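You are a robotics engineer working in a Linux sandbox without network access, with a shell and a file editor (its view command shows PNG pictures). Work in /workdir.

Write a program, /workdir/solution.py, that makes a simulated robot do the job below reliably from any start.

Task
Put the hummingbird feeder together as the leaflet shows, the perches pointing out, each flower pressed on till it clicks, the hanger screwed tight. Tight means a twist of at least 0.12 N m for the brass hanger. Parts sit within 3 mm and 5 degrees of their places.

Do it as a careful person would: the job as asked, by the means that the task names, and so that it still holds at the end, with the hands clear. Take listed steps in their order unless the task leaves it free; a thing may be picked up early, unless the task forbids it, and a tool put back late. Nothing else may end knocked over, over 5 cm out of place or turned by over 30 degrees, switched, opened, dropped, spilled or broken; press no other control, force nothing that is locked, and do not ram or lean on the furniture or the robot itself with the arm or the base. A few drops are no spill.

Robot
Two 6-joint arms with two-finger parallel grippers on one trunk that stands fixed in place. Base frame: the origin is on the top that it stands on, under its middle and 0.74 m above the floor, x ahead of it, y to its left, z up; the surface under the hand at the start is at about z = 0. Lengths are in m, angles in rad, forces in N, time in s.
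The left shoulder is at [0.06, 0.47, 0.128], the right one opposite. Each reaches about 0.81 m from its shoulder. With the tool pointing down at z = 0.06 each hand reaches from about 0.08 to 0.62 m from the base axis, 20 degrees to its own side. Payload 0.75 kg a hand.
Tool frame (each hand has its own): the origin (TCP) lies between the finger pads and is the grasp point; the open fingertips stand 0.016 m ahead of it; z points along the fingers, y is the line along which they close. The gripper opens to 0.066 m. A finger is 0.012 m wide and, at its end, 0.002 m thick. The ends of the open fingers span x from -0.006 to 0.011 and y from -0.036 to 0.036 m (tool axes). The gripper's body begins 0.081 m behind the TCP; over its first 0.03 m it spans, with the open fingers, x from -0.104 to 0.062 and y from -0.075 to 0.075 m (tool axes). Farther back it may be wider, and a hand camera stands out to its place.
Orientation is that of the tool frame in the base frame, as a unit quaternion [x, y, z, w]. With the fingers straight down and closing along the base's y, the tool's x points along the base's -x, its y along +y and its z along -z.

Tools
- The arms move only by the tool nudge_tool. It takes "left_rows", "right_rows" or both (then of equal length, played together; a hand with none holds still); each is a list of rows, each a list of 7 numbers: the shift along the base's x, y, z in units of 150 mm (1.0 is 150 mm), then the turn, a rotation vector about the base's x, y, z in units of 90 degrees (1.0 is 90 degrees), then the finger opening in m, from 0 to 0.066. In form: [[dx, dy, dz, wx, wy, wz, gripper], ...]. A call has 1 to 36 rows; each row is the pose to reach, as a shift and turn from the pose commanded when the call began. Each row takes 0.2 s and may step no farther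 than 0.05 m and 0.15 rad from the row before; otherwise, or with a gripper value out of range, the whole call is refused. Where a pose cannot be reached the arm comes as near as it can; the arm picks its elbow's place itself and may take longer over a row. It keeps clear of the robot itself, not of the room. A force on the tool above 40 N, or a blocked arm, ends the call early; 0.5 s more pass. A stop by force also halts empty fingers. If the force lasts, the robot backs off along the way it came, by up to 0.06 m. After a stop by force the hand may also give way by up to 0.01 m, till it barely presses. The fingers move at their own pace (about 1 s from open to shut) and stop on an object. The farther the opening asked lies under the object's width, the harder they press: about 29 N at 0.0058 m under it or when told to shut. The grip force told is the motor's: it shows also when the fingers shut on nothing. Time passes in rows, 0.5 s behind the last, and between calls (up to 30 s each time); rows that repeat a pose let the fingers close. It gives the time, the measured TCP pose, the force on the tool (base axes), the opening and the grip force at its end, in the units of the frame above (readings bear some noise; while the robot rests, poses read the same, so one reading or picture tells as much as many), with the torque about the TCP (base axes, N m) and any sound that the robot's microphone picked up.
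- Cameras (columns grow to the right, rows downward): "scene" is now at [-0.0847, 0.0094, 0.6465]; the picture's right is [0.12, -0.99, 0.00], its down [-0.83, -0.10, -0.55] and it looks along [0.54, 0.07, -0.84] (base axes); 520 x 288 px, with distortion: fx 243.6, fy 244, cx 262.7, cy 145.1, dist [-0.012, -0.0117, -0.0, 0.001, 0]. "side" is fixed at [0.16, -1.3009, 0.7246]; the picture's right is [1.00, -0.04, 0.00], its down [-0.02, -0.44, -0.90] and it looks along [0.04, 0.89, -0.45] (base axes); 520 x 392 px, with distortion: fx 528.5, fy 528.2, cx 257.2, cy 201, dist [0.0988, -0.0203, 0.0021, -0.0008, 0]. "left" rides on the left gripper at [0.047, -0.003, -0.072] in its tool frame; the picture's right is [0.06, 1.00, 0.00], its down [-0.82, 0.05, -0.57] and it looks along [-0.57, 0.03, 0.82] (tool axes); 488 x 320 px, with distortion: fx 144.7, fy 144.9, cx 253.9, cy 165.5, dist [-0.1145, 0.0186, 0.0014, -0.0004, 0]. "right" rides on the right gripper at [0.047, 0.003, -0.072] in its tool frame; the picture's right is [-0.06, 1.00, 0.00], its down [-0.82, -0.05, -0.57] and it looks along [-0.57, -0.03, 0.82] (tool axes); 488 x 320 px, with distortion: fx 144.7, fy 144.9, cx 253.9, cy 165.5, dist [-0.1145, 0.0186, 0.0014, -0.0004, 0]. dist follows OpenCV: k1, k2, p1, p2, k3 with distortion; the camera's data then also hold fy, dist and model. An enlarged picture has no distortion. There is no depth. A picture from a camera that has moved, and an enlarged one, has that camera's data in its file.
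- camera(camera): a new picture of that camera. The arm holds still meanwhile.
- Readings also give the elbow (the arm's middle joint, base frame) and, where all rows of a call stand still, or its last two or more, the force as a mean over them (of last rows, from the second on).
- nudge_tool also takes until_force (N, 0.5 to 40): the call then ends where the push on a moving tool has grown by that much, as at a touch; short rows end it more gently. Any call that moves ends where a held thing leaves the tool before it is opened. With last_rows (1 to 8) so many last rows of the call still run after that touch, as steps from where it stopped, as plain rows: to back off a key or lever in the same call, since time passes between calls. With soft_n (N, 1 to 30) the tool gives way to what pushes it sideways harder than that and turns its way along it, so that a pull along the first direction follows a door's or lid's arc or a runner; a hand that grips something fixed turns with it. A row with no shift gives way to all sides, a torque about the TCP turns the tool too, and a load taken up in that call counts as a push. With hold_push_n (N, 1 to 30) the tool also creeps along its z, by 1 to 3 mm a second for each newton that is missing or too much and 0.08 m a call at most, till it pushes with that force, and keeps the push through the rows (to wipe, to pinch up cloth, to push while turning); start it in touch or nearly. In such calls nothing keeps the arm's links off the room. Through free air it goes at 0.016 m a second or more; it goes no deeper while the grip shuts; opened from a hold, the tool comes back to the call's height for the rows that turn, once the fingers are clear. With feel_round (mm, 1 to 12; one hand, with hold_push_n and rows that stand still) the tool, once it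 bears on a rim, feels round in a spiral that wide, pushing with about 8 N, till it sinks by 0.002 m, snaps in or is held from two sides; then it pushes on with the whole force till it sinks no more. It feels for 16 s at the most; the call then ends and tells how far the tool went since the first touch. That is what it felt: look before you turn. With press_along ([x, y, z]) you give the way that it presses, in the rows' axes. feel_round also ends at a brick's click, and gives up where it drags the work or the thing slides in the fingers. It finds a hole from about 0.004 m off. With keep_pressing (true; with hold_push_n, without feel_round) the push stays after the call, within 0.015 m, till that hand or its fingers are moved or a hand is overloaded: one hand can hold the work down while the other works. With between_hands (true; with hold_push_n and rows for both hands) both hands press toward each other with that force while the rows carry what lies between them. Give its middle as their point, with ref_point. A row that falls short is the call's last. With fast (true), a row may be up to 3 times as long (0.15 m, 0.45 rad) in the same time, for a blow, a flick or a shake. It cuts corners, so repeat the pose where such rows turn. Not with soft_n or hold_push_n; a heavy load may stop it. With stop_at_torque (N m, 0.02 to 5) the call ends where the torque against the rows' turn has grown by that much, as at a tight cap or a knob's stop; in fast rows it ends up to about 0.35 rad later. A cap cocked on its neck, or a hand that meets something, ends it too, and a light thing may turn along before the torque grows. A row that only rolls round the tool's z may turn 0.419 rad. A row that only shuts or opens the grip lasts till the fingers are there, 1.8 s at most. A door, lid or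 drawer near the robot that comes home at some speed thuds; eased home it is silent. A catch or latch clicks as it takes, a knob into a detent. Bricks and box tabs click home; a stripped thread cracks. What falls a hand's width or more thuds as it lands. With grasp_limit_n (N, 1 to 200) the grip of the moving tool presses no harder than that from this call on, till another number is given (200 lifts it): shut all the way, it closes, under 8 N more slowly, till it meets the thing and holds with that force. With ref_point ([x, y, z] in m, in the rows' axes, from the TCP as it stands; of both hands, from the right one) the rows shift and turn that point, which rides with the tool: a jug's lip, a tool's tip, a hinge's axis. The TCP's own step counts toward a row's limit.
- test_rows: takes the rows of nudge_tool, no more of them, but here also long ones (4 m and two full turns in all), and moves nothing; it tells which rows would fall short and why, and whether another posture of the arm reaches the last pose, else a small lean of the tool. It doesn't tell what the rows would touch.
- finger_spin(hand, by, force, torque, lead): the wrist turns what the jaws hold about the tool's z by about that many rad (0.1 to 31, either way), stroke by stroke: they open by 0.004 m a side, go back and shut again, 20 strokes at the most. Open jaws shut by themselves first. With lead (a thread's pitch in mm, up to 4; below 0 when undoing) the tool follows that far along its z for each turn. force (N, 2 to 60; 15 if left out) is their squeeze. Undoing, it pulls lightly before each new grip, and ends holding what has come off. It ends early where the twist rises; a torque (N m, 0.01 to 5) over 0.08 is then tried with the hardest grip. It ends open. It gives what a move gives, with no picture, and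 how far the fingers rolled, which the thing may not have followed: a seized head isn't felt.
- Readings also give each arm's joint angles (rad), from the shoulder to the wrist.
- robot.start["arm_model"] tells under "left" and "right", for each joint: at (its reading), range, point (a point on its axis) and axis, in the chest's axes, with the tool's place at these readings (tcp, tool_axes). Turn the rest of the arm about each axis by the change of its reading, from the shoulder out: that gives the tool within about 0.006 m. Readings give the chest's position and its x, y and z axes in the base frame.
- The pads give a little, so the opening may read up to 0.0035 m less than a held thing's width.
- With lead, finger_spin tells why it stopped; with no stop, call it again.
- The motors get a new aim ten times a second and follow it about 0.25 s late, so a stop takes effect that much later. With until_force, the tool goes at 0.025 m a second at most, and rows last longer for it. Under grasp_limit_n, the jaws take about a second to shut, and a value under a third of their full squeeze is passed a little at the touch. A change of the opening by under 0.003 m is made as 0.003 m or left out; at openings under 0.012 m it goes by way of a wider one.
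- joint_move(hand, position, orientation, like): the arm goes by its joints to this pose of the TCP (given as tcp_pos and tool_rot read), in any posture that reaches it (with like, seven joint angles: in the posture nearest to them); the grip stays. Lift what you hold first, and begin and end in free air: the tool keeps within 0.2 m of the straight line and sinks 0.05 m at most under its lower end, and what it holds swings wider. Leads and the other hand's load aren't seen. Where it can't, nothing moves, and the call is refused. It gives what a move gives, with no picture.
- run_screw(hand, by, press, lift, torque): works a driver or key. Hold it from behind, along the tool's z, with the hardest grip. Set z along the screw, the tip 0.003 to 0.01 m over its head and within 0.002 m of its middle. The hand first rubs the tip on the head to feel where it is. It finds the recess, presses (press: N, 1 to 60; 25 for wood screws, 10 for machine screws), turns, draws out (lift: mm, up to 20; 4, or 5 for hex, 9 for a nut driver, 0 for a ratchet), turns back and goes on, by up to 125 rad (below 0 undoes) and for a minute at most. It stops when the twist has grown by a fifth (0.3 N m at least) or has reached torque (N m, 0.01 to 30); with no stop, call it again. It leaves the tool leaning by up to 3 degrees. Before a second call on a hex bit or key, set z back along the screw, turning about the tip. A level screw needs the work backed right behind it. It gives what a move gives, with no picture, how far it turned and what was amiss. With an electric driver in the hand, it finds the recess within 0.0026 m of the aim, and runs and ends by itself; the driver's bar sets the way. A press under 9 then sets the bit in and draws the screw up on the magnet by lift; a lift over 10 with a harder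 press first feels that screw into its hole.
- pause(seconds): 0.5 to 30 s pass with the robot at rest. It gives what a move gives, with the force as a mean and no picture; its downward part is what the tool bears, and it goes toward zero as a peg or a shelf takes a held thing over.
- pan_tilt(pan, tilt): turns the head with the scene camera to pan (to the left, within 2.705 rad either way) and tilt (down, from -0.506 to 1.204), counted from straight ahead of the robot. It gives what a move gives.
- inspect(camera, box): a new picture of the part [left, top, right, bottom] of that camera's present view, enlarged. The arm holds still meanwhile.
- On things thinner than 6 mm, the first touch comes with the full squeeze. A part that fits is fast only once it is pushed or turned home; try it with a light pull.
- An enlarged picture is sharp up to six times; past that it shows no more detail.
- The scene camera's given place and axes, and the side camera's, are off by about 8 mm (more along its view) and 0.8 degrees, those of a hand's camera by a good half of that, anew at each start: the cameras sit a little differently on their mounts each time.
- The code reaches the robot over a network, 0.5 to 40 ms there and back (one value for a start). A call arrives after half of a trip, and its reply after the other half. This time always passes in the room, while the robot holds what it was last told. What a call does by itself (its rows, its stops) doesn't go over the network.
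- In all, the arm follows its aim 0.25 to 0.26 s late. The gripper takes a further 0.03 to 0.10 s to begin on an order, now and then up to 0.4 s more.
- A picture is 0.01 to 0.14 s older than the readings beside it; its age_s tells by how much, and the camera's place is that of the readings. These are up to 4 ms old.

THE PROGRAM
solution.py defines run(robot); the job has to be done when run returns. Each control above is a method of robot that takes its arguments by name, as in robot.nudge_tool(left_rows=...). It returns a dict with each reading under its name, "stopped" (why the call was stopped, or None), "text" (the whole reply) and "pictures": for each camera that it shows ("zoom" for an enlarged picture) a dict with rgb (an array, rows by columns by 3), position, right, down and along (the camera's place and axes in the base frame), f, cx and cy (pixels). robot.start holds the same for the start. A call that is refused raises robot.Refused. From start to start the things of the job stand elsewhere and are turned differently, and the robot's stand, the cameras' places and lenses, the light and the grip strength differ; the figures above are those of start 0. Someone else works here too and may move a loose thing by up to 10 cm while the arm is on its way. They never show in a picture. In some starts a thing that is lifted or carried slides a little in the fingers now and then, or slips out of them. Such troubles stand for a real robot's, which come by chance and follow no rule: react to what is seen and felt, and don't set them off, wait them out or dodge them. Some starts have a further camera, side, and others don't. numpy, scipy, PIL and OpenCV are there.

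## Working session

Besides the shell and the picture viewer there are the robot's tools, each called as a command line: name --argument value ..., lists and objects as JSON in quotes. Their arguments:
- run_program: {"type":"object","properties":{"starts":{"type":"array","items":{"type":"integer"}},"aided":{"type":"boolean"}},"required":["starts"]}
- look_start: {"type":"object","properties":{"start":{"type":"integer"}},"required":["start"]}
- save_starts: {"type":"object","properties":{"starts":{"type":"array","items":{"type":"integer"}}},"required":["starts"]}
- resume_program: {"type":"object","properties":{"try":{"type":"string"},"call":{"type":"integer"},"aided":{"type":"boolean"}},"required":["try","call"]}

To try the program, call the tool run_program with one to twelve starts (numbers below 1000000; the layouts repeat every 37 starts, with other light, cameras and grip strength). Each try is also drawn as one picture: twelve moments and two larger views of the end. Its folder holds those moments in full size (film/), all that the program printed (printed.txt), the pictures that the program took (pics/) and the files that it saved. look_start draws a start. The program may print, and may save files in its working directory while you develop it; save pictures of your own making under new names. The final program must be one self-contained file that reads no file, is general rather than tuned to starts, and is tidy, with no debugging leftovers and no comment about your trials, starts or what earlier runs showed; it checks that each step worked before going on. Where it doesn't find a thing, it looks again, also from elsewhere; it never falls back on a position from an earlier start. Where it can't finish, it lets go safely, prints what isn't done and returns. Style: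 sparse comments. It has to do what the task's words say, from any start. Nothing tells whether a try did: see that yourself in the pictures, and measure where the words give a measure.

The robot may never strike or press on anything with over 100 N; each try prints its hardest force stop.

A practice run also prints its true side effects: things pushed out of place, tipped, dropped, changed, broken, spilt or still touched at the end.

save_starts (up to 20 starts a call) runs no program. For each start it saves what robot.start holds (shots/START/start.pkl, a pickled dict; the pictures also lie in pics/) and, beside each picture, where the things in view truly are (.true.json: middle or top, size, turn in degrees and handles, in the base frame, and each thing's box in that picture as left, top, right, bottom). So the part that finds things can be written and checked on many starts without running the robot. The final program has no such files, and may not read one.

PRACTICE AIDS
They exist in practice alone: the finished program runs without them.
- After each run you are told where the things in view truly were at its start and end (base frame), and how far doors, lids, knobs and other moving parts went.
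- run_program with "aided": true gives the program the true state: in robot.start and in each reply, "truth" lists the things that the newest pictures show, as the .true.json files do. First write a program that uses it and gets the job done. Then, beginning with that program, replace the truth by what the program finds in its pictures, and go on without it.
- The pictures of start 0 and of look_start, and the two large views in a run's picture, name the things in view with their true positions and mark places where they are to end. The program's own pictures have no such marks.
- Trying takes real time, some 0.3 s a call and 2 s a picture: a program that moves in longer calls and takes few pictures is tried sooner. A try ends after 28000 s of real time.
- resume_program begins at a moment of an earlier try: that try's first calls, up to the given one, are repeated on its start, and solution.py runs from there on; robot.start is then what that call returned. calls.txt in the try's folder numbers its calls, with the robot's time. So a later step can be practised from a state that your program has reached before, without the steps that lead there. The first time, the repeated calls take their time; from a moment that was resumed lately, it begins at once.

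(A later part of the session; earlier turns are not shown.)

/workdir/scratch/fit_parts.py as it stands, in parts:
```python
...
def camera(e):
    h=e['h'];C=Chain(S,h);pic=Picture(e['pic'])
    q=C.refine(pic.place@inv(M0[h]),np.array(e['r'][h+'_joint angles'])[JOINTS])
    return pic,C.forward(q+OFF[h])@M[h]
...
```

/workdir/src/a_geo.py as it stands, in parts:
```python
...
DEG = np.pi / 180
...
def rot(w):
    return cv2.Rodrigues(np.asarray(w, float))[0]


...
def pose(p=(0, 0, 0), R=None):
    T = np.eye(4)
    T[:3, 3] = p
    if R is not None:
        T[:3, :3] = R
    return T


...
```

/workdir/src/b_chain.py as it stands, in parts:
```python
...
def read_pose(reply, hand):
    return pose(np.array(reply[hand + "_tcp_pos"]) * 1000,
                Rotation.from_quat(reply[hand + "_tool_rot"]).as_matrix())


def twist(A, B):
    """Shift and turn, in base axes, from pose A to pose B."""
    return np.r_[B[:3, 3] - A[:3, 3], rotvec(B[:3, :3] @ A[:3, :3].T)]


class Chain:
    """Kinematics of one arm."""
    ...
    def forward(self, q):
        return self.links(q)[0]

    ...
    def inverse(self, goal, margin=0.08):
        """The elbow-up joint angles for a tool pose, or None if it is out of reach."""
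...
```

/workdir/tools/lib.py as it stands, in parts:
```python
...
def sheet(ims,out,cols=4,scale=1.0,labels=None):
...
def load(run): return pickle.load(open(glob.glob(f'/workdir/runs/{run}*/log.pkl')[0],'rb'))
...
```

```bash
cd /workdir && cat tools/lib.py tools/build.py tools/truth.py tools/mont.py; echo ------; cat scratch/dev_arm.py; echo -----; cat scratch/fit_parts.py; echo -----; cat scratch/fit_basin3.py; echo ----; cat scratch/fit_arm.py; echo ----; cat scratch/fit_fing2.py
```

```text
import glob,pickle,sys
for _f in sorted(glob.glob('/workdir/src/[a-y]_*.py')):
    exec(compile(open(_f).read(),_f,'exec'))
np.set_printoptions(precision=2,suppress=True,linewidth=200)
from PIL import Image, ImageDraw
def sheet(ims,out,cols=4,scale=1.0,labels=None):
    ims=[cv2.resize(np.ascontiguousarray(i),None,fx=scale,fy=scale,interpolation=cv2.INTER_CUBIC if scale>1 else cv2.INTER_AREA) for i in ims]
    w=max(i.shape[1] for i in ims);h=max(i.shape[0] for i in ims)
    M=np.zeros((h*((len(ims)+cols-1)//cols),w*cols,3),np.uint8)
    for k,i in enumerate(ims):
        y,x=(k//cols)*h,(k%cols)*w
        M[y:y+i.shape[0],x:x+i.shape[1]]=i
        cv2.putText(M,str(labels[k] if labels else k),(x+2,y+12),cv2.FONT_HERSHEY_SIMPLEX,0.45,(255,0,255),1)
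    Image.fromarray(M).save(out)
def load(run): return pickle.load(open(glob.glob(f'/workdir/runs/{run}*/log.pkl')[0],'rb'))
def draw(pic,shapes,T,scale=2,hidden=(),im=None,col=(0,255,0)):
    if im is None: im=cv2.resize(pic.rgb,None,fx=scale,fy=scale,interpolation=cv2.INTER_CUBIC)
    l=Outline(pic,shapes,T,hidden)
    for (u,v),o in zip(l.uv,l.outer):
        cv2.circle(im,(int(round(((u+.5)*scale-.5)*16)),int(round(((v+.5)*scale-.5)*16))),12,(0,0,255) if o else col,-1,cv2.LINE_AA,4)
    return im
def bundle(model,theta,views,colour,free,iters=6,blur=1.0,verbose=True,reach=5):
    """views: list of dict(pic,T,hidden). theta dict. refines in place"""
    for it in range(iters):
        n=len(free); H=np.eye(n)*1.0; g=np.zeros(n); keep=[]; res=[]
        shapes=model(theta)
        for v in views:
            pic=v['pic']; T=v['T']; hid=v.get('hidden',())
            line=Outline(pic,shapes,T,hid)
            place,strength=line.peaks(pic,colour,reach)
            uv,J=slopes(pic,T,line.P,line.normal)
            b=blur*max(1,2.5-it*0.5)
            goal,w=assign(place,strength,np.zeros(len(uv)),b)
            eye=inv(T)[:3,3]; step=4*norm(eye)/pic.f
            Jt=np.zeros((len(uv),n))
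            for k,name in enumerate(free):
                t2=dict(theta); t2[name]+=1e-5
                P=np.concatenate([P for s in model(t2) for P,D in s.edges(eye,step)])
                if len(P)>line.index.max():
                    d=P[line.index]-line.P
                    if np.abs(d).max()<1e-2: Jt[:,k]=(J[:,:3]*d).sum(1)/1e-5
            A=J.T@(J*w[:,None])+np.diag([0.01]*3+[v.get('stiff',10)]*3); Bm=J.T@(Jt*w[:,None]); a=J.T@(w*goal)
            H+=Jt.T@(Jt*w[:,None])-Bm.T@np.linalg.solve(A,Bm); g+=Jt.T@(w*goal)-Bm.T@np.linalg.solve(A,a)
            keep.append((A,Bm,a)); res.append(np.sqrt((w*goal**2).sum()/w.sum()))
        d=np.linalg.solve(H,g) if n else np.zeros(0)
        for k,name in enumerate(free): theta[name]+=d[k]
        for v,(A,Bm,a) in zip(views,keep): v['T']=nudged(v['T'],np.linalg.solve(A,a-Bm@d))
    sd=np.sqrt(np.diag(np.linalg.inv(H)))*0.5
    if verbose: print('rms',np.round(np.mean(res),2),' '.join(f'{k}={theta[k]:.2f}({s:.2f})' for k,s in zip(free,sd)))
    return theta
def wedge(g):
    return [Block([(x*s,sg*y,z) for s in (-1,1) for x,y,z in ((6,g/2,16),(6,g/2+2.5,16),(21,g/2,-50),(21,g/2+26,-50))]) for sg in (-1,1)]
def bundle2(model,theta,views,colour,free,iters=8,sig=(0.4,0.15)):
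    """views: pic, cam (world), key of shared pose in Ws; camera may deviate by sig"""
    Ws={v['key']:v['cam']@v['T'] for v in views}; keys=list(Ws)
    for k in keys:
        Ts=[v['cam']@v['T'] for v in views if v['key']==k and not v.get('loose')]; Ws[k]=Ts[0].copy(); Ws[k][:3,3]=np.mean([T[:3,3] for T in Ts],0)
    n=len(free); N=n+6*len(keys)+6*len(views)
    for it in range(iters):
        H=np.eye(N)*1e-3; g=np.zeros(N); shapes=model(theta); res=[]
        H[:n,:n]+=np.eye(n)*3
        for iv,v in enumerate(views):
            pic=v['pic']; T=v['T']
            line=Outline(pic,shapes,T,v.get('hidden',()))
            place,strength=line.peaks(pic,colour,5)
            uv,J=slopes(pic,T,line.P,line.normal)
            goal,w=assign(place,strength,np.zeros(len(uv)),max(1,2.5-it*0.4)); w=w*min(1,80/len(w))*4
            eye=inv(T)[:3,3]; step=4*norm(eye)/pic.f
            A=np.zeros((len(uv),N)); o=n+6*len(keys)+6*iv; A[:,o:o+6]=J
            for k,name in enumerate(free):
                t2=dict(theta); t2[name]+=1e-5
                P=np.concatenate([P for s in model(t2) for P,D in s.edges(eye,step)])
                if len(P)>line.index.max():
                    d=P[line.index]-line.P
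                    if np.abs(d).max()<1e-2: A[:,k]=(J[:,:3]*d).sum(1)/1e-5
            H+=A.T@(A*w[:,None]); g+=A.T@(w*goal); res.append(np.sqrt((w*goal**2).sum()/w.sum()))
            e=inv(v['cam']@T)@Ws[v['key']]; r=np.r_[e[:3,3],rotvec(e)]
            B=np.zeros((6,N)); B[:,o:o+6]=np.eye(6); ok=n+6*keys.index(v['key']); B[:,ok:ok+6]=-np.eye(6)
            ww=np.r_[[(20 if v.get('loose') else sig[0])**-2]*3,[((1 if v.get('loose') else sig[1])*DEG)**-2]*3]
            H+=B.T@(B*ww[:,None]); g+=B.T@(ww*r)
        for i in range(len(keys)): H[n+6*i+3:n+6*i+6,n+6*i+3:n+6*i+6]+=np.eye(3)*30
        d=np.linalg.solve(H,g)
        for k,name in enumerate(free): theta[name]+=d[k]
        for i,k in enumerate(keys): Ws[k]=nudged(Ws[k],d[n+6*i:n+6*i+6])
        for iv,v in enumerate(views): o=n+6*len(keys)+6*iv; v['T']=nudged(v['T'],d[o:o+6])
    sd=np.sqrt(np.diag(np.linalg.inv(H)))
    print('rms',np.round(np.mean(res),2),' '.join(f'{k}={theta[k]:.2f}({s:.2f})' for k,s in zip(free,sd)))
    return Ws
import sys,glob,re
def source(files):
    return '\n\n'.join(open(f).read() for f in files)
if __name__=='__main__':
    open('/workdir/solution.py','w').write(source(sys.argv[1:]))
import json,glob
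def things(s):
    out=[]
    for f in glob.glob(f'/workdir/shots/{s}/pics/*.true.json'):
        for t in json.load(open(f))['things']:
            if not any(o['name']==t['name'] and o['centre']==t['centre'] for o in out): out.append(t)
    return sorted(out,key=lambda t:t['name'])
if __name__=='__main__':
    for s in range(20):
        T=things(s)
        print(s,len(glob.glob(f'/workdir/shots/{s}/pics/*.true.json')),end=': ')
        for t in T:
            c=t['centre']
            print(f"{t['name'].split()[-1][:4]}({c[0]*1000:.0f},{c[1]*1000:.0f},{c[2]*1000:.0f}|{t['yaw']:.0f},{t['tilt']})",end=' ')
        print()
    S={}
    for s in range(20):
        for t in things(s): S.setdefault(t['name'],set()).add(tuple(t['size']))
    print(S)
import sys
from PIL import Image, ImageDraw
def mont(files,out,cols=2,scale=1.0,label=True):
    ims=[Image.open(f).convert('RGB') for f in files]
    ims=[i.resize((int(i.width*scale),int(i.height*scale)),Image.BICUBIC) for i in ims]
    w=max(i.width for i in ims);h=max(i.height for i in ims)
    rows=(len(ims)+cols-1)//cols
    M=Image.new('RGB',(w*cols,h*rows))
    d=ImageDraw.Draw(M)
    for k,i in enumerate(ims):
        M.paste(i,((k%cols)*w,(k//cols)*h))
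        if label: d.text(((k%cols)*w+2,(k//cols)*h+2),'/'.join(files[k].split('/')[-3::2]),fill=(255,0,255))
    M.save(out)
if __name__=='__main__':
    mont(sys.argv[4:],sys.argv[1],int(sys.argv[2]),float(sys.argv[3]))
------
import pickle, time
LOG=[]
DOWN=np.diag([-1.,1,-1])
def down(a,p): return pose(p,rot(Z*a)@DOWN)
class A:
    def __init__(s,robot,h):
        s.robot,s.h=robot,h; s.C=Chain(robot.start,h); s.cmd=read_pose(robot.start,h); s.r=robot.start
        s.q=s.C.home.copy(); s.g=66
        s.wide=Picture(robot.start['pictures'][h]); s.mount=inv(s.cmd)@s.wide.place
    def rows(s,Ts,g):
        return [list(twist(s.cmd,T)/np.array([150]*3+[np.pi/2]*3))+[g/1000] for T in Ts]
    def play(s,Ts,tag='',**kw):
        for i in range(0,len(Ts),18):
            part=Ts[i:i+18]
            s.r=s.robot.nudge_tool(**{s.h+'_rows':s.rows(part,s.g)},**kw); s.cmd=part[-1]
            LOG.append(dict(tag=tag,h=s.h,cmd=s.cmd,r=s.r))
            if s.r['stopped']: print(tag,s.r['text']); break
        return s.r
    def go(s,T,g=None,hold=0,tag='',step=35,**kw):
        if g is not None: s.g=g
        q=s.C.inverse(T)
        if q is None: print('unreachable',tag); return None
        n=int(np.ceil(max(norm(T[:3,3]-s.cmd[:3,3])/step,np.abs(q-s.q).sum()/0.14,1)))
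        Ts=[pose(s.cmd[:3,3]+(T[:3,3]-s.cmd[:3,3])*k/n,s.C.forward(s.q+(q-s.q)*k/n)[:3,:3]) for k in range(1,n+1)]
        s.q=q
        return s.play(Ts+[Ts[-1]]*hold,tag,**kw)
    def pic(s,box=None,tag='',cam=None):
        cam=cam or s.h
        r=s.robot.camera(camera=cam) if box is None else s.robot.inspect(camera=cam,box=[int(b) for b in box])
        p=list(r['pictures'].values())[0]
        LOG.append(dict(tag=tag,h=s.h,pic=p,r=s.r,cmd=s.cmd,box=box,cam=cam)); return p
    def zoom(s,c,rad,tag=''):
        Tc=read_pose(s.r,s.h)@s.mount
        P=apply(inv(Tc),np.array(c)+rad*unit(np.random.RandomState(0).randn(100,3)))
        uv=s.wide.project(P); lo=np.maximum(uv.min(0),0); hi=np.minimum(uv.max(0),[488,320])
        return s.pic([*lo,*hi],tag)
-----
__name__='x'
exec(open('/workdir/scratch/fit_fing.py').read())
import json
OFF={'left':np.array([0.12,0.37,0.05,-0.87,0.23,2.01])*DEG,'right':np.array([1.65,0.87,-0.42,-4.25,-1.08,4.69])*DEG}
def camera(e):
    h=e['h'];C=Chain(S,h);pic=Picture(e['pic'])
    q=C.refine(pic.place@inv(M0[h]),np.array(e['r'][h+'_joint angles'])[JOINTS])
    return pic,C.forward(q+OFF[h])@M[h]
def fingers(g):
    c=[(x,y,15.3) for x in (8,-2) for y in (0,1.5)]+[(x,y,-25) for x in (15.8,-16.6) for y in (4,20)]
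    return [Block([(x,s*(g/2+y),z) for x,y,z in c]) for s in (-1,1)]
RX=rot(X*np.pi/2)
def perch(t):
    return [box((-t['a'],t['a']),(-t['a'],t['a']),(0,t['h'])),box((-t['i'],t['i']),(-t['i'],t['i']),(t['h']-0.01,t['h']+.01),solid=False),
        box((t['a']-1,t['b']),(-t['s'],t['s']),(t['s0'],t['s1'])),Tube(t['r'],-t['l'],t['l'],at=(t['b'],0,t['bz']),R=RX)]
def moat(t):
    return [Tube(t['R'],t['H']-1,t['H'],t['Ri'],drawn='tT'),Tube(t['Rb'],0,t['H']-1,21,drawn='b'),Tube(t['Ri'],0,3,t['i'],drawn=''),Tube(t['c'],3,t['h'],t['i'],drawn='tTs')]
def gasket(t):
    return [Tube(t['R'],t['f'],t['H'],t['Ri'],drawn='tbT'),Tube(t['Rs'],0,t['f'],t['Ri'],drawn='bB')]
def cover(t):
    return [Tube(t['R'],0,t['H'],drawn='tb'),Tube(t['c'],t['H'],t['h'],t['i'],drawn='tTs')]+[Tube(t['o'],0,t['H'],at=t['p']*heading(k*np.pi/2),solid=False,drawn='t') for k in range(4)]
def guard(t):
    return [Tube(t['r'],t['c0'],t['n'],drawn='s'),Tube(t['r0'],0,2,drawn='b'),Tube(t['R'],t['n'],t['c1'],drawn='bts'),Tube(t['g'],20,t['H'],drawn='t')]
def flower(t):
    return [Tube(t['R'],0,t['n'],t['Ri'],drawn='bsB'),Tube(t['i'],t['n'],t['H'],drawn='t',solid=False),Tube(8,t['n'],t['H'],drawn='')]+[Tube(t['p'],t['n'],t['H'],at=t['q']*heading(k*0.4*np.pi),drawn='tb') for k in range(5)]
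def hanger(t):
    s=[Tube(t['R'],0,t['H']),Tube(t['r'],t['H'],t['c']-t['q'],drawn='s')]
    for k in range(16):
        a=k*np.pi/8; d=np.array([np.cos(a),0,np.sin(a)]); l=t['q']*np.tan(np.pi/16)*1.1
        s.append(Tube(t['w'],-l,l,at=d*t['q']+Z*t['c'],R=frame(np.cross(d,Y),Y),drawn='s'))
    return s
def place(c,yaw,off,R=None):
    R=rot(Z*yaw*DEG) if R is None else R
    return pose(np.array(c)-R@np.array(off,float),R)
hx=unit([70,-10,0])
J=dict(
 perch=(perch,'red',dict(a=7.4,h=16,i=4.5,b=31,s=3,s0=0.5,s1=5.5,r=2.8,l=24,bz=3),[(range(0,4),place([268,243,18],90,[13.5,0,8]))],()),
 moat=(moat,'green',dict(R=25,Rb=23,Ri=22,H=20,c=8,i=3.5,h=24.5),[(range(8,11),place([355,382,23],0,[0,0,12.5]))],()),
 gasket=(gasket,'teal',dict(R=70,Ri=62,H=10.5,f=6,Rs=66),[(range(11,14),place([391,264,15],0,[0,0,5]))],('H',)),
 cover=(cover,'red',dict(R=74.5,H=9,c=14,h=34,i=8,o=8.5,p=46),[(range(14,18),place([394,-262,27],50,[0,0,17]))],()),
 guard=(guard,'dark',dict(r=3.8,r0=3,c0=1.5,R=7.5,n=15,H=25,g=5.8,c1=23.5),[(range(18,22),place([347,-94,23],0,[0,0,12.5]))],('c0',)),
 flower=(flower,'yellow',dict(R=10.8,Ri=8.6,n=19,H=21.5,i=4.4,p=8.3,q=8.7),[(range(22,26),place([157,-80,11],173+90,[0,0,11])),(range(26,30),place([184,-343,14],0,[0,0,11],rot(X*77*DEG)@rot(Z*-17*DEG)))],()),
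 hanger=(hanger,'brass',dict(R=12,H=16,r=2.1,c=63,q=12.8,w=2.3),[(range(4,8),pose([303,328,22],frame([-70,15,0],Y)))],()),
)
def still(n,run='003'):
    d=json.load(open(f'runs/{run}_start0/pics/{n}_zoom.json')); d['rgb']=np.array(Image.open(f'runs/{run}_start0/pics/{n}_zoom.png').convert('RGB'))
    return Picture(d)
SIDE=dict(perch=['015','016'],moat=['016'],gasket=['016'],cover=['018'],guard=['018'],flower=['017'],hanger=['016'])
ims=[]
for name in sys.argv[1:]:
    model,col,th,sets,fixed=J[name]; views=[]
    for ks,W in sets:
        obs=[(*camera(P[k]),[(fingers(66),inv(M[P[k]['h']]),1.5)]) for k in ks]+[(still(n),still(n).place,()) for n in SIDE[name]]
        for pic,cam,hid in obs:
            best=None
            for a in (np.arange(0,72,12)*DEG if name=='flower' else np.arange(-60,61,15)*DEG if name=='hanger' else [0]):
                T,s=slide(pic,model(th),col,inv(cam)@W@turn(Z*a),30 if len(hid) else 50,hid)
                T,s=fit(pic,model(th),col,T,12,prior=(T,np.diag([0,0,0,1,1,.1])*2000 if len(hid) else np.diag([0,0,0,1,1,.01])*2e4),hidden=hid)
                if not len(hid): T[:3,3]*=norm(inv(cam)@W@[0,0,0,1])/norm(T[:3,3]); T,s=fit(pic,model(th),col,T,6,prior=(T,np.diag([1,1,1,2e4,2e4,100])))
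                if best is None or s>best[1]: best=T,s
            views.append(dict(pic=pic,T=best[0],hidden=hid,stiff=1e4 if len(hid) else 1e6,cam=cam,W=W,key=ks[0],loose=not len(hid)))
    print(name); Ws=bundle2(model,th,views,col,[k for k in th if k not in fixed],iters=12); print([(w[:3,3],w[:3,2]) for w in Ws.values()])
    for v in []: print('  ',twist(v['W'],v['cam']@v['T'])/np.r_[1,1,1,DEG,DEG,DEG],end='')
    print()
    for v in (views[0],views[-3],views[-1]):
        im=draw(v['pic'],model(th),v['T'],4 if not len(v['hidden']) else 1.5,v['hidden'])
        if not len(v['hidden']):
            c=(v['pic'].project(apply(v['T'],[0,0,10]))[0]*4).astype(int); im=im[max(0,c[1]-240):c[1]+240,max(0,c[0]-366):c[0]+366]
        ims.append(im)
sheet(ims,'scratch/a.png',3,0.85)
-----
src=open('/workdir/scratch/fit_basin2.py').read()
exec(src[:src.index('free=')])
from scipy.optimize import least_squares
def model(t):
    s=[Tube(t['R'],t['H']-1,t['H'],t['Ri'],drawn='tT'),Tube(t['Rb'],t['b0'],t['H']-1,65,drawn='b'),Tube(65,1,3,drawn=''),Tube(t['cr'],3,t['ch'],drawn='s'),Tube(t['rr'],t['ch'],t['top'],drawn='ts')]
    for k in range(4):
        T=turn(Z*k*np.pi/2)
        s+=[box((66,t['L']),(-t['w'],t['w']),(t['l0'],t['lh']),T),box((t['pc']-t['pw'],t['pc']+t['pw']),(-t['pw'],t['pw']),(t['lh'],t['ph']),T),
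            Tube(t['tr'],3,t['th']-2,at=apply(T,[t['tc'],0,0]),drawn='s'),Tube(t['ti'],30,t['th'],at=apply(T,[t['tc'],0,0]),drawn='t')]
    return s
th=dict(R=70,Ri=67,Rb=69.5,H=30,cr=8,ch=54,rr=2.5,top=94,L=92,w=9.1,l0=1,b0=1,lh=7.5,pc=83,pw=3.9,ph=21.5,tr=8,ti=5.4,th=45.5,tc=46)
views=pickle.load(open('scratch/basin_views2.pkl','rb'))
for v in views+side: v['T']=nudged(v['T'],np.r_[0,0,-1,0,0,0]); v['T'][:3,3]*=1.01
for v in views: v['T'],s=fit(v['pic'],model(th),'white',v['T'],6,hidden=v['hidden'])
bundle(model,th,views+side+[dict(v) for v in side*2],'white',[k for k in th if k not in ('pc','H','ch')],iters=8)
pickle.dump(views,open('scratch/basin_views3.pkl','wb'))
----
exec(open('/workdir/tools/lib.py').read())
from scipy.optimize import least_squares
S,L=load('005')
views=pickle.load(open('scratch/basin_views3.pkl','rb'))
W=pose([201,66,0],rot(Z*4*DEG))
for h in ('left','right'):
    C=Chain(S,h); V=[v for v in views if v['e']['h']==h]
    Q=[np.array(v['e']['r'][h+'_joint angles'])[JOINTS] for v in V]
    mount=np.mean([inv(C.forward(q))@v['pic'].place for q,v in zip(Q,V)],0); mount[:3,:3]=frame(mount[:3,2],mount[:3,0])
    print(mount)
    Q=[C.refine(v['pic'].place@inv(mount),q) for q,v in zip(Q,V)]
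    def torque(q):
        T,p,a=C.links(q)
        cs=[(p[1]+p[2])/2,(p[2]+p[4])/2,p[4],apply(T,[-10,0,-90])]; ms=[1.4,1.0,0.5,0.9]; first=[1,2,3,5]
        return np.array([sum(m*9.81*np.dot(np.cross(c-p[j],-Z),a[j])/1000 for c,m,f in zip(cs,ms,first) if f>=j) for j in range(6)])
    TQ=[torque(q) for q in Q]
    for mode in (0,1):
        def res(x,raw=False):
            out=[]
            for q,v,tq in zip(Q,V,TQ):
                cam=nudged(C.forward(q+x[:6]*DEG+mode*x[12:18]*DEG*tq)@mount,np.r_[x[6:9],x[9:12]*DEG])
                e=inv(v['T'])@inv(cam)@W
                out.append(np.r_[e[:3,3],rotvec(e)/DEG*2])
            if raw: return np.array(out)
            return np.r_[np.ravel(out),x[:6]*0.05,x[6:9]*0.05,x[9:12]*0.5,x[12:]*0.2]
        x=least_squares(res,np.zeros(18)).x
        print(h,'offs',x[:6],'mount',x[6:12],'sag',x[12:]); r=res(x,True); print(r.std(0))
    print(r.T)
----
__name__='x'
exec(open('/workdir/scratch/fit_fing.py').read())
def model(t,g):
    out=[]
    for s in (-1,1):
        c=[(t['xa'],t['y0'],t['z']),(t['xb'],t['y0'],t['z']),(t['xa'],t['y0']+t['t'],t['z']),(t['xb'],t['y0']+t['t'],t['z']),
           (t['xc'],t['y1'],-25),(t['xd'],t['y1'],-25),(t['xc'],t['y2'],-25),(t['xd'],t['y2'],-25)]
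        out.append(Block([(x,s*(g/2+y),z) for x,y,z in c],lines=[(0,1),(0,2),(0,4),(2,6),(1,5)]))
    return out
th=dict(xa=8,xb=-2,y0=0,t=2,z=15.2,xc=17,xd=-14.5,y1=4,y2=17)
keys=list(th)
V=[(Picture(P[k]['pic']),P[k]['h'],P[k]['r'][P[k]['h']+'_finger_gap']*1000) for k in range(31,46,2)]
x=np.r_[[th[k] for k in keys],np.zeros(12)]
def un(x):
    t=dict(zip(keys,x)); n=len(keys)
    return t,{h:nudged(M[h],np.r_[x[n+6*i:n+6*i+3],x[n+6*i+3:n+6*i+6]*DEG]) for i,h in enumerate(('left','right'))}
for it,blur in enumerate((4,3,2,1.5,1,1,1)):
    t,m=un(x); obs=[]
    for pic,h,g in V:
        l=Outline(pic,model(t,g),inv(m[h])); pl,st=l.peaks(pic,'dark',10)
        goal,w=assign(pl,st,np.zeros(len(pl)),blur); w=w*np.where(l.outer,1,0.3)*((l.P[:,2]>-15)|(l.P[:,0]<0))
        cs=np.vstack([b.corners for b in model(t,g)])
        best=[]
        for p in l.P:
            o=8*(p[1]>0)
            cand=[(norm(np.cross(p-cs[o+i],unit(cs[o+j]-cs[o+i]))),o+i,o+j,norm(p-cs[o+i])/norm(cs[o+j]-cs[o+i])) for i,j in [(0,1),(0,2),(0,4),(2,6),(1,5)]]
            best.append(min(cand)[1:])
        obs.append((l,goal,w,np.array(best)))
    def res(x):
        t,m=un(x); out=[]
        for (pic,h,g),(l,goal,w,b) in zip(V,obs):
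            cs=np.vstack([k.corners for k in model(t,g)])
            Pp=cs[b[:,0].astype(int)]*(1-b[:,2:])+cs[b[:,1].astype(int)]*b[:,2:]
            out.append(np.sqrt(w)*(((pic.project(apply(inv(m[h]),Pp))-l.uv)*l.normal).sum(1)-goal))
        n=len(keys)
        return np.r_[np.concatenate(out),x[n:]*np.tile([1,1,.5,4,4,4],2)]
    o=least_squares(res,x); x=o.x
    print(np.sqrt(np.mean(o.fun**2)).round(3),{k:round(v,2) for k,v in zip(keys,x.tolist())},x[len(keys):])
t,m=un(x)
for h in m: e=inv(M0[h])@m[h]; print(h,e[:3,3],rotvec(e)/DEG)
sheet([draw(pic,model(t,g),inv(m[h]),2) for pic,h,g in V[::2]],'scratch/a.png',2,0.7)
```

View /workdir/start0/pics/000_scene.png

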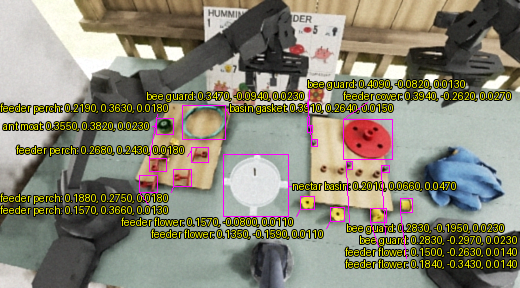

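```bash
cd /workdir && ls runs/005_start0 runs/005_start0/film | head -50; ls start0/pics; ls shots/0 shots/0/pics; cat runs/005_start0/calls.txt | head -20
```

```text
runs/005_start0:
calls.txt
film
film.png
log.pkl
pics
printed.txt
solution.py

runs/005_start0/film:
00_0s.png
01_18s.png
02_44s.png
03_60s.png
04_82s.png
05_104s.png
06_134s.png
07_160s.png
08_201s.png
09_239s.png
10_303s.png
11_347s.png
000_left.json
000_left.png
000_right.json
000_right.png
000_scene.json
000_scene.png
000_side.json
000_side.png
shots/0:
pics
start.pkl

shots/0/pics:
000_left.json
000_left.png
000_left.true.json
000_right.json
000_right.png
000_right.true.json
000_scene.json
000_scene.png
000_scene.true.json
000_side.json
000_side.png
000_side.true.json
1 2.5 s nudge_tool
2 6.6 s nudge_tool
3 7.7 s nudge_tool
4 11.8 s nudge_tool
5 13.3 s nudge_tool
6 15.0 s nudge_tool
7 15.0 s inspect
8 18.5 s nudge_tool
9 20.2 s nudge_tool
10 20.2 s inspect
11 23.7 s nudge_tool
12 25.4 s nudge_tool
13 25.4 s inspect
14 28.4 s nudge_tool
15 30.1 s nudge_tool
16 30.1 s inspect
17 31.8 s nudge_tool
18 33.9 s nudge_tool
19 35.6 s nudge_tool
20 35.6 s inspect
```

```bash
cd /workdir && cat > scratch/t2.py <<'E'
exec(open('/workdir/tools/lib.py').read())
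S,L=load('004')
P=[e for e in L if 'pic' in e]
print(len(P),[e['tag'] for e in P])
sheet([e['pic']['rgb'] for e in P[:30:2]],'scratch/a.png',4,0.8)
S,L=load('005')
P=[e for e in L if 'pic' in e]
print(len(P),[e['tag'] for e in P])
sheet([e['pic']['rgb'] for e in P[:32:2]],'scratch/b.png',4,0.8)
E
python3 scratch/t2.py; cat scratch/fit_fing.py | head -30
```

```text
19 ['', 'g0.066', 'g0.04', 'g0.02', 'g0.0', 'tips', 'gripper', 'basin', 'basin2', 'lug', 'basin', 'basin2', 'lug', 'basin', 'basin2', 'lug', 'basin', 'basin2', 'lug']
exec(open('/workdir/tools/lib.py').read())
from scipy.optimize import least_squares
S,L=load('005')
P=[e for e in L if 'pic' in e]
M0={h:inv(read_pose(S,h))@Picture(S['pictures'][h]).place for h in ('left','right')}
M0['left'][:3,3]=[47.46,-2.79,-72.23]; M0['right'][:3,3]=[47.62,3.3,-71.81]
M={'left':nudged(M0['left'],np.r_[-0.04,2.84,3.95,np.array([.14,.16,.09])*DEG]),'right':nudged(M0['right'],np.r_[2.72,2.35,-2.81,np.array([-.15,-.15,-.07])*DEG])}
def tri(obs):
    def r(x): return np.concatenate([Picture(P[k]['pic']).project(apply(inv(M['left']),[[x[0],s*(g/2+x[1]),x[2]]]))[0]-(np.array(uv)/2-.25) for k,g,s,uv in obs])
    o=least_squares(r,[0,0,0]); return o.x,np.abs(o.fun).max()
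if __name__=='__main__':
  print('A',tri([(31,66,-1,(181,168)),(31,66,1,(789,202)),(35,22,-1,(388,178)),(35,22,1,(590,190))]))
  print('B',tri([(31,66,-1,(197,250)),(31,66,1,(768,280)),(35,22,-1,(389,262)),(35,22,1,(580,270))]))
  print('apex',tri([(31,66,-1,(117,303)),(31,66,1,(846,336)),(35,22,-1,(353,313)),(35,22,1,(621,326))]))
  print('cut bottom',tri([(30,66,-1,(282,1195-642)),(30,66,1,(713,1200-642)),(34,22,-1,(1374-976,1205-642)),(34,22,1,(1583-976,1209-642))]))
  print('far corner',tri([(30,66,-1,(300,1205-642)),(30,66,1,(698,1212-642)),(34,22,-1,(1383-976,1218-642)),(34,22,1,(1570-976,1221-642))]))
  print('near knee',tri([(30,66,-1,(255,972-642)),(30,66,1,(770,996-642)),(34,22,-1,(1368-976,978-642)),(34,22,1,(1596-976,985-642))]))
  def model(t,g):
    out=[]
    for s in (-1,1):
        c=[(t['xa'],0+t['y0'],t['z']),(t['xb'],t['y0'],t['z']),(t['xa'],t['y0']+t['t'],t['z']),(t['xb'],t['y0']+t['t'],t['z']),
           (t['xc'],t['y1'],-25),(t['xd'],t['y1'],-25),(t['xc'],t['y2'],-25),(t['xd'],t['y2'],-25)]
        out.append(Block([(x,s*(g/2+y),z) for x,y,z in c],lines=[(0,1),(0,2),(0,4),(2,6),(1,5)]))
    return out
  th=dict(xa=6,xb=-6,y0=0,t=2,z=16,xc=17,xd=-17,y1=0.5,y2=17)
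  sheet([draw(Picture(P[k]['pic']),model(th,g),inv(M[P[k]['h']]),2) for k,g in ((31,66),(35,22),(39,66),(45,8))],'scratch/a.png',2,0.8)Traceback (most recent call last):
  File "/workdir/scratch/t2.py", line 5, in <module>
    sheet([e['pic']['rgb'] for e in P[:30:2]],'scratch/a.png',4,0.8)
           ~~~~~~~~^^^^^^^
TypeError: 'bool' object is not subscriptable
```

```bash
cd /workdir && cat > scratch/t2.py <<'E'
exec(open('/workdir/tools/lib.py').read())
S,L=load('005')
P=[e for e in L if 'pic' in e]
print(len(P),[e['tag'] for e in P])
sheet([e['pic']['rgb'] for e in P[:32:2]],'scratch/b.png',4,0.8)
r=[e for e in L if 'pic' not in e][3]['r']
print(r['text']); print({k:v for k,v in r.items() if k not in('text','pictures')}, r['pictures'].keys())
print(S['arm_model']['left'])
E
python3 scratch/t2.py
```

```text
70 ['perch', 'perch', 'perch', 'perch', 'hanger', 'hanger', 'hanger', 'hanger', 'moat', 'moat', 'moat', 'gasket', 'gasket', 'gasket', 'cover', 'cover', 'cover', 'cover', 'guard', 'guard', 'guard', 'guard', 'flower', 'flower', 'flower', 'flower', 'flowerside', 'flowerside', 'flowerside', 'flowerside', 'fingers', 'fingersz', 'fingers', 'fingersz', 'fingers', 'fingersz', 'fingers', 'fingersz', 'fingers', 'fingersz', 'fingers', 'fingersz', 'fingers', 'fingersz', 'fingers', 'fingersz', 'basin', 'basin', 'basin', 'basin', 'basin', 'basin', 'basin', 'basin', 'basin', 'basin', 'basin', 'basin', 'basin', 'basin', 'basin', 'basin', 'basin', 'basin', 'basin', 'basin', 'basin', 'basin', 'basin', 'basin']
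t: 11.8
left_tcp_pos: [0.275, 0.2477, 0.1504]
left_tool_rot: [0.851, 0.525, -0.012, -0.009]
left_contact_force: [2.1, -0.8, 1.7]
left_torque: [0.02, 0.07, 0.06]
left_finger_gap: 0.066
left_finger_force: 0.1
left_joint angles: [0.789, -0.112, 0.0, 1.963, 0.021, 1.314, -1.251]
left_elbow: [0.0782, 0.4519, 0.4331]
right_tcp_pos: [0.2805, -0.3993, 0.3023]
right_tool_rot: [0.001, 1.0, 0.003, -0.002]
right_contact_force: [1.0, 1.4, 1.2]
right_torque: [0.03, 0.0, -0.04]
right_finger_gap: 0.066
right_finger_force: 0.1
right_joint angles: [0.304, -0.389, 0.0, 1.71, 0.007, 1.822, 0.305]
right_elbow: [0.0039, -0.488, 0.428]
left joints allow a turn about the tool's z of: [1.745, -4.189]
chest position: [-0.0001, -0.0, 0.1281]
chest axes: [[1.0, 0.0, 0.0], [0.0, 1.0, 0.0], [0.0, 0.0, 1.0]]
head pan, tilt: [0.124, 0.993]
{'stopped': None, 't': 11.8, 'left_tcp_pos': [0.275, 0.2477, 0.1504], 'left_tool_rot': [0.851, 0.525, -0.012, -0.009], 'left_contact_force': [2.1, -0.8, 1.7], 'left_torque': [0.02, 0.07, 0.06], 'left_finger_gap': 0.066, 'left_finger_force': 0.1, 'left_joint angles': [0.789, -0.112, 0.0, 1.963, 0.021, 1.314, -1.251], 'left_elbow': [0.0782, 0.4519, 0.4331], 'right_tcp_pos': [0.2805, -0.3993, 0.3023], 'right_tool_rot': [0.001, 1.0, 0.003, -0.002], 'right_contact_force': [1.0, 1.4, 1.2], 'right_torque': [0.03, 0.0, -0.04], 'right_finger_gap': 0.066, 'right_finger_force': 0.1, 'right_joint angles': [0.304, -0.389, 0.0, 1.71, 0.007, 1.822, 0.305], 'right_elbow': [0.0039, -0.488, 0.428], "left joints allow a turn about the tool's z of": [1.745, -4.189], 'chest position': [-0.0001, -0.0, 0.1281], 'chest axes': [[1.0, 0.0, 0.0], [0.0, 1.0, 0.0], [0.0, 0.0, 1.0]], 'head pan, tilt': [0.124, 0.993]} dict_keys([])
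{'at': [0.97354, 0.67143, 0.0, 0.60266, 0.00157, 1.89176, 0.96674], 'range': [[-3.05433, 3.05433], [-1.81514, 1.22173], [0.0, 0.0], [0.03491, 3.10669], [-3.05433, 3.05433], [-1.8326, 2.19911], [-3.05433, 3.05433]], 'point': [[0.06, 0.47, -0.048], [0.06, 0.47, 0.0], [0.06, 0.47, 0.0], [0.1912, 0.2771, 0.1979], [0.2987, 0.119, 0.2564], [0.3525, 0.0399, 0.2856], [0.351, 0.0419, 0.1809]], 'axis': [[0.0, 0.0, -1.0], [0.8269, 0.5624, 0.0], [0.0, 0.0, 0.0], [0.8269, 0.5624, 0.0], [-0.5378, 0.7907, -0.2924], [0.8271, 0.562, -0.0015], [0.0149, -0.0192, 0.9997]], 'slides': [False, False, False, False, False, False, False], 'tcp': [0.3496, 0.0438, 0.0859], 'tool_axes': [[-0.9999, 0.0063, 0.0142], [0.0066, 0.9998, 0.0191], [-0.0141, 0.0192, -0.9997]]}
```

View /workdir/scratch/b.png

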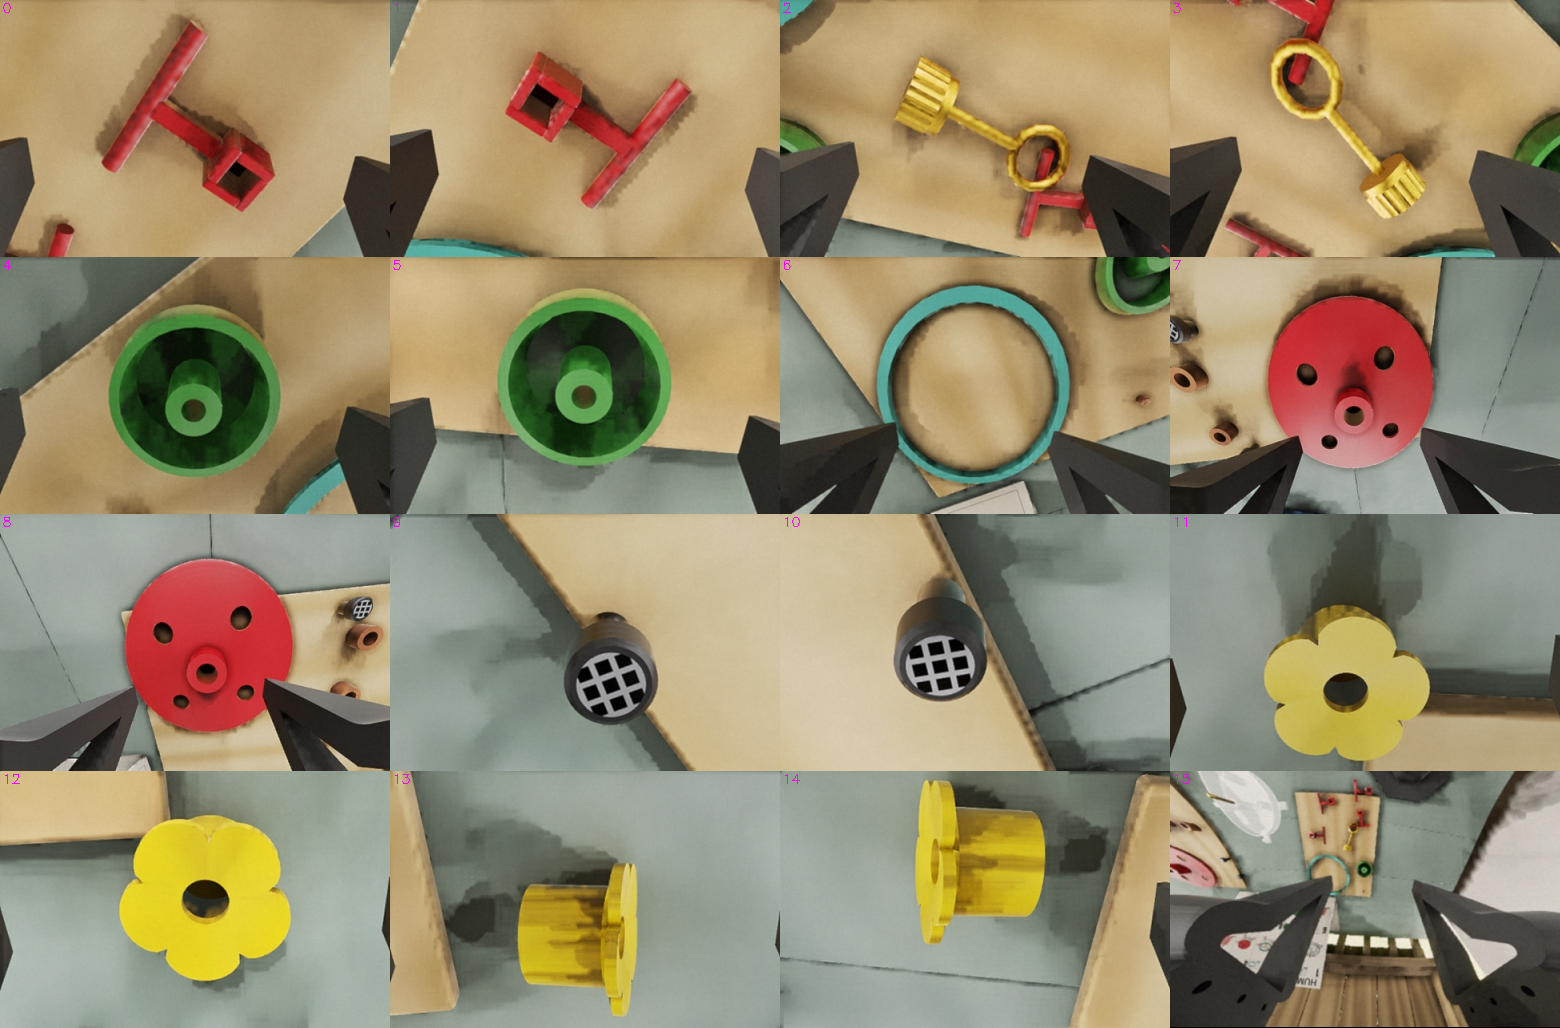

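```bash
cd /workdir && cat > scratch/t2.py <<'E'
exec(open('/workdir/tools/lib.py').read())
S,L=load('005')
P=[e for e in L if 'pic' in e]
sheet([e['pic']['rgb'] for e in P[46:70:2]],'scratch/b.png',4,0.8)
E
python3 scratch/t2.py; ls runs/003_start0/pics | head -60; cat shots/0/pics/000_scene.true.json | head -c 1500
```

```text
000_left.json
000_left.png
000_right.json
000_right.png
000_scene.json
000_scene.png
000_side.json
000_side.png
003_scene.json
003_scene.png
004_zoom.json
004_zoom.png
005_zoom.json
005_zoom.png
006_zoom.json
006_zoom.png
007_zoom.json
007_zoom.png
008_zoom.json
008_zoom.png
010_zoom.json
010_zoom.png
011_zoom.json
011_zoom.png
012_zoom.json
012_zoom.png
013_zoom.json
013_zoom.png
014_zoom.json
014_zoom.png
015_zoom.json
015_zoom.png
016_zoom.json
016_zoom.png
017_zoom.json
017_zoom.png
018_zoom.json
018_zoom.png
{"time_s": 0.0, "things": [{"name": "nectar basin", "centre": [0.201, 0.066, 0.047], "size": [0.143, 0.143, 0.094], "yaw": 49.0, "tilt": 0, "foot_top_z": [0.0, 0.094], "box": [223, 154, 288, 216]}, {"name": "feeder perch", "centre": [0.188, 0.275, 0.018], "size": [0.042, 0.048, 0.016], "yaw": -79.0, "tilt": 0, "foot_top_z": [0.01, 0.026], "box": [173, 169, 191, 186]}, {"name": "feeder perch", "centre": [0.157, 0.366, 0.013], "size": [0.042, 0.048, 0.016], "yaw": -83.0, "tilt": 15, "foot_top_z": [0.0, 0.026], "box": [139, 175, 157, 192]}, {"name": "feeder perch", "centre": [0.268, 0.243, 0.018], "size": [0.042, 0.048, 0.016], "yaw": 90.0, "tilt": 0, "foot_top_z": [0.01, 0.026], "box": [191, 147, 208, 162]}, {"name": "feeder perch", "centre": [0.219, 0.363, 0.018], "size": [0.042, 0.048, 0.016], "yaw": 8.0, "tilt": 0, "foot_top_z": [0.01, 0.026], "box": [149, 158, 166, 171]}, {"name": "basin gasket", "centre": [0.391, 0.264, 0.015], "size":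 [0.14, 0.14, 0.01], "yaw": -90.0, "tilt": 0, "foot_top_z": [0.01, 0.021], "box": [182, 105, 225, 139]}, {"name": "feeder cover", "centre": [0.394, -0.262, 0.027], "size": [0.149, 0.149, 0.034], "yaw": 5.0, "tilt": 0, "foot_top_z": [0.01, 0.044], "box": [343, 119, 392, 159]}, {"name": "bee guard", "centre": [0.347, -0.094, 0.023], "size": [0.015, 0.015, 0.025], "yaw": -14.0, "tilt": 0, "foot_top_z": [0.01, 0.035], "box": [311, 139, 317, 146]}, {"name": "bee guard", "centre": [0.409, -0.082, 0.013], "size": [0.015, 0.015, 0.025], "yaw": -71.0,
```

View /workdir/scratch/b.png

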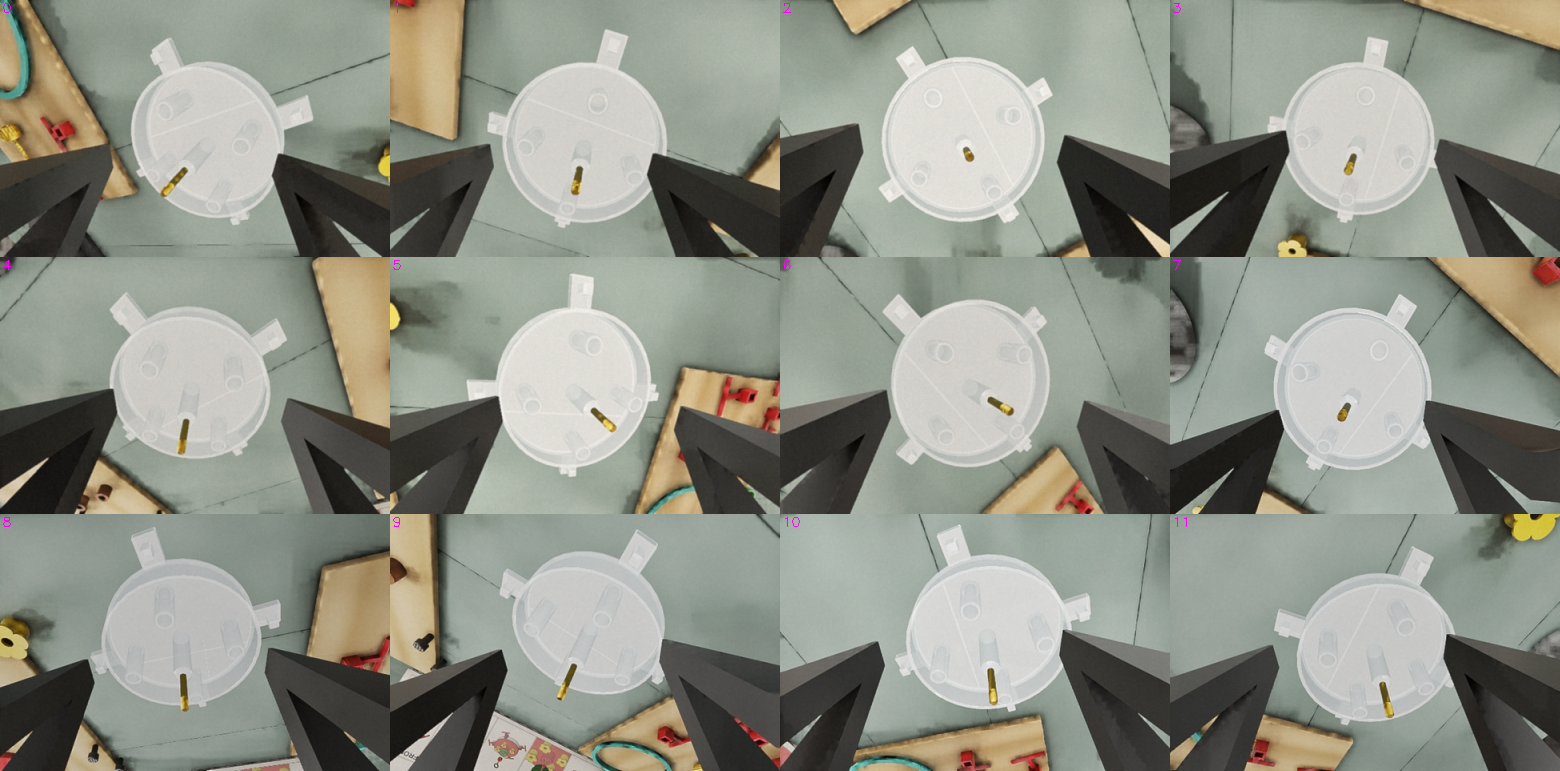

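```bash
cd /workdir && cat runs/005_start0/pics/007_zoom.json; echo; cat > scratch/exp.py <<'E'
import pickle, time
LOG=[]
DOWN=np.diag([-1.,1,-1])
def down(a,p): return pose(p,rot(Z*a)@DOWN)
class A:
    def __init__(s,robot,h):
        s.robot,s.h=robot,h; s.C=Chain(robot.start,h); s.cmd=read_pose(robot.start,h); s.r=robot.start; s.g=15
    def jm(s,T):
        s.r=s.robot.joint_move(hand=s.h,position=list(T[:3,3]/1000),orientation=list(Rotation.from_matrix(T[:3,:3]).as_quat()))
        s.cmd=T; LOG.append(dict(tag='jm',h=s.h,cmd=s.cmd,r=s.r)); print(s.r['text'])
    def play(s,Ts,tag='',**kw):
        rows=[list(twist(s.cmd,T)/np.array([150]*3+[np.pi/2]*3))+[s.g/1000] for T in Ts]
        s.r=s.robot.nudge_tool(**{s.h+'_rows':rows},**kw); s.cmd=Ts[-1]
        LOG.append(dict(tag=tag,h=s.h,cmd=s.cmd,r=s.r))
        if s.r['stopped']: print(tag,s.r['text'])
    def pic(s,box=None,tag=''):
        r=s.robot.camera(camera=s.h) if box is None else s.robot.inspect(camera=s.h,box=[int(b) for b in box])
        p=list(r['pictures'].values())[0]
        LOG.append(dict(tag=tag,h=s.h,pic=p,r=s.r,cmd=s.cmd,box=box)); return p
def run(robot):
    try: go(robot)
    finally: pickle.dump(({k:v for k,v in robot.start.items()},LOG),open('log.pkl','wb'))
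def go(robot):
    a=A(robot,'left'); C=a.C; rs=np.random.RandomState(1)
    T0=down(-86*DEG,[195,149,120]); a.jm(T0)
    T0=down(-86*DEG,[195,149,60]); a.play([down(-86*DEG,[195,149,z]) for z in (100,80,60)]+[T0]*4,'in')
    a.pic(tag='wide')
    q0=C.inverse(T0)
    for j in range(6):
        for d in list(range(3,31,3))+list(range(27,-31,-3))+list(range(-27,1,3)):
            q=q0.copy(); q[j]+=d/1000*(1 if j<3 else 2); a.play([C.forward(q)],f'stair{j}')
    for var,(amp,n,rep) in enumerate([(20,12,1),(20,12,2),(14,24,1),(30,24,1)]):
        for k in range(8):
            T=T0.copy(); T[:3,3]+=rs.uniform(-4,4,3); q=C.inverse(T)
            Ts=[C.forward(q+np.array([1,1,-1,1,1,1])*amp/1000*(1-i/n)*(-1)**i) for i in range(n) for _ in range(rep)]+[T]*2
            a.play(Ts,f'dither{var}')
            if var==0 or var==3: a.pic([94,40,394,237],'dither')
    for var,n in enumerate((2,8)):
        for k in range(8):
            T=T0.copy(); T[:3,3]+=rs.uniform(-2,2,3)
            a.play([pose(Z*20)@T]*2+[pose(Z*20*(1-(i+1)/n))@T for i in range(n)],f'approach{var}')
            if var==1: a.pic([94,40,394,237],'approach')
    for k in range(6):
        a.r=robot.pause(seconds=3); LOG.append(dict(tag='creep',h='left',cmd=a.cmd,r=a.r))
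E
python3 tools/build.py src/[a-d]_*.py scratch/exp.py
```

```text
cat: runs/005_start0/pics/007_zoom.json: No such file or directory
```

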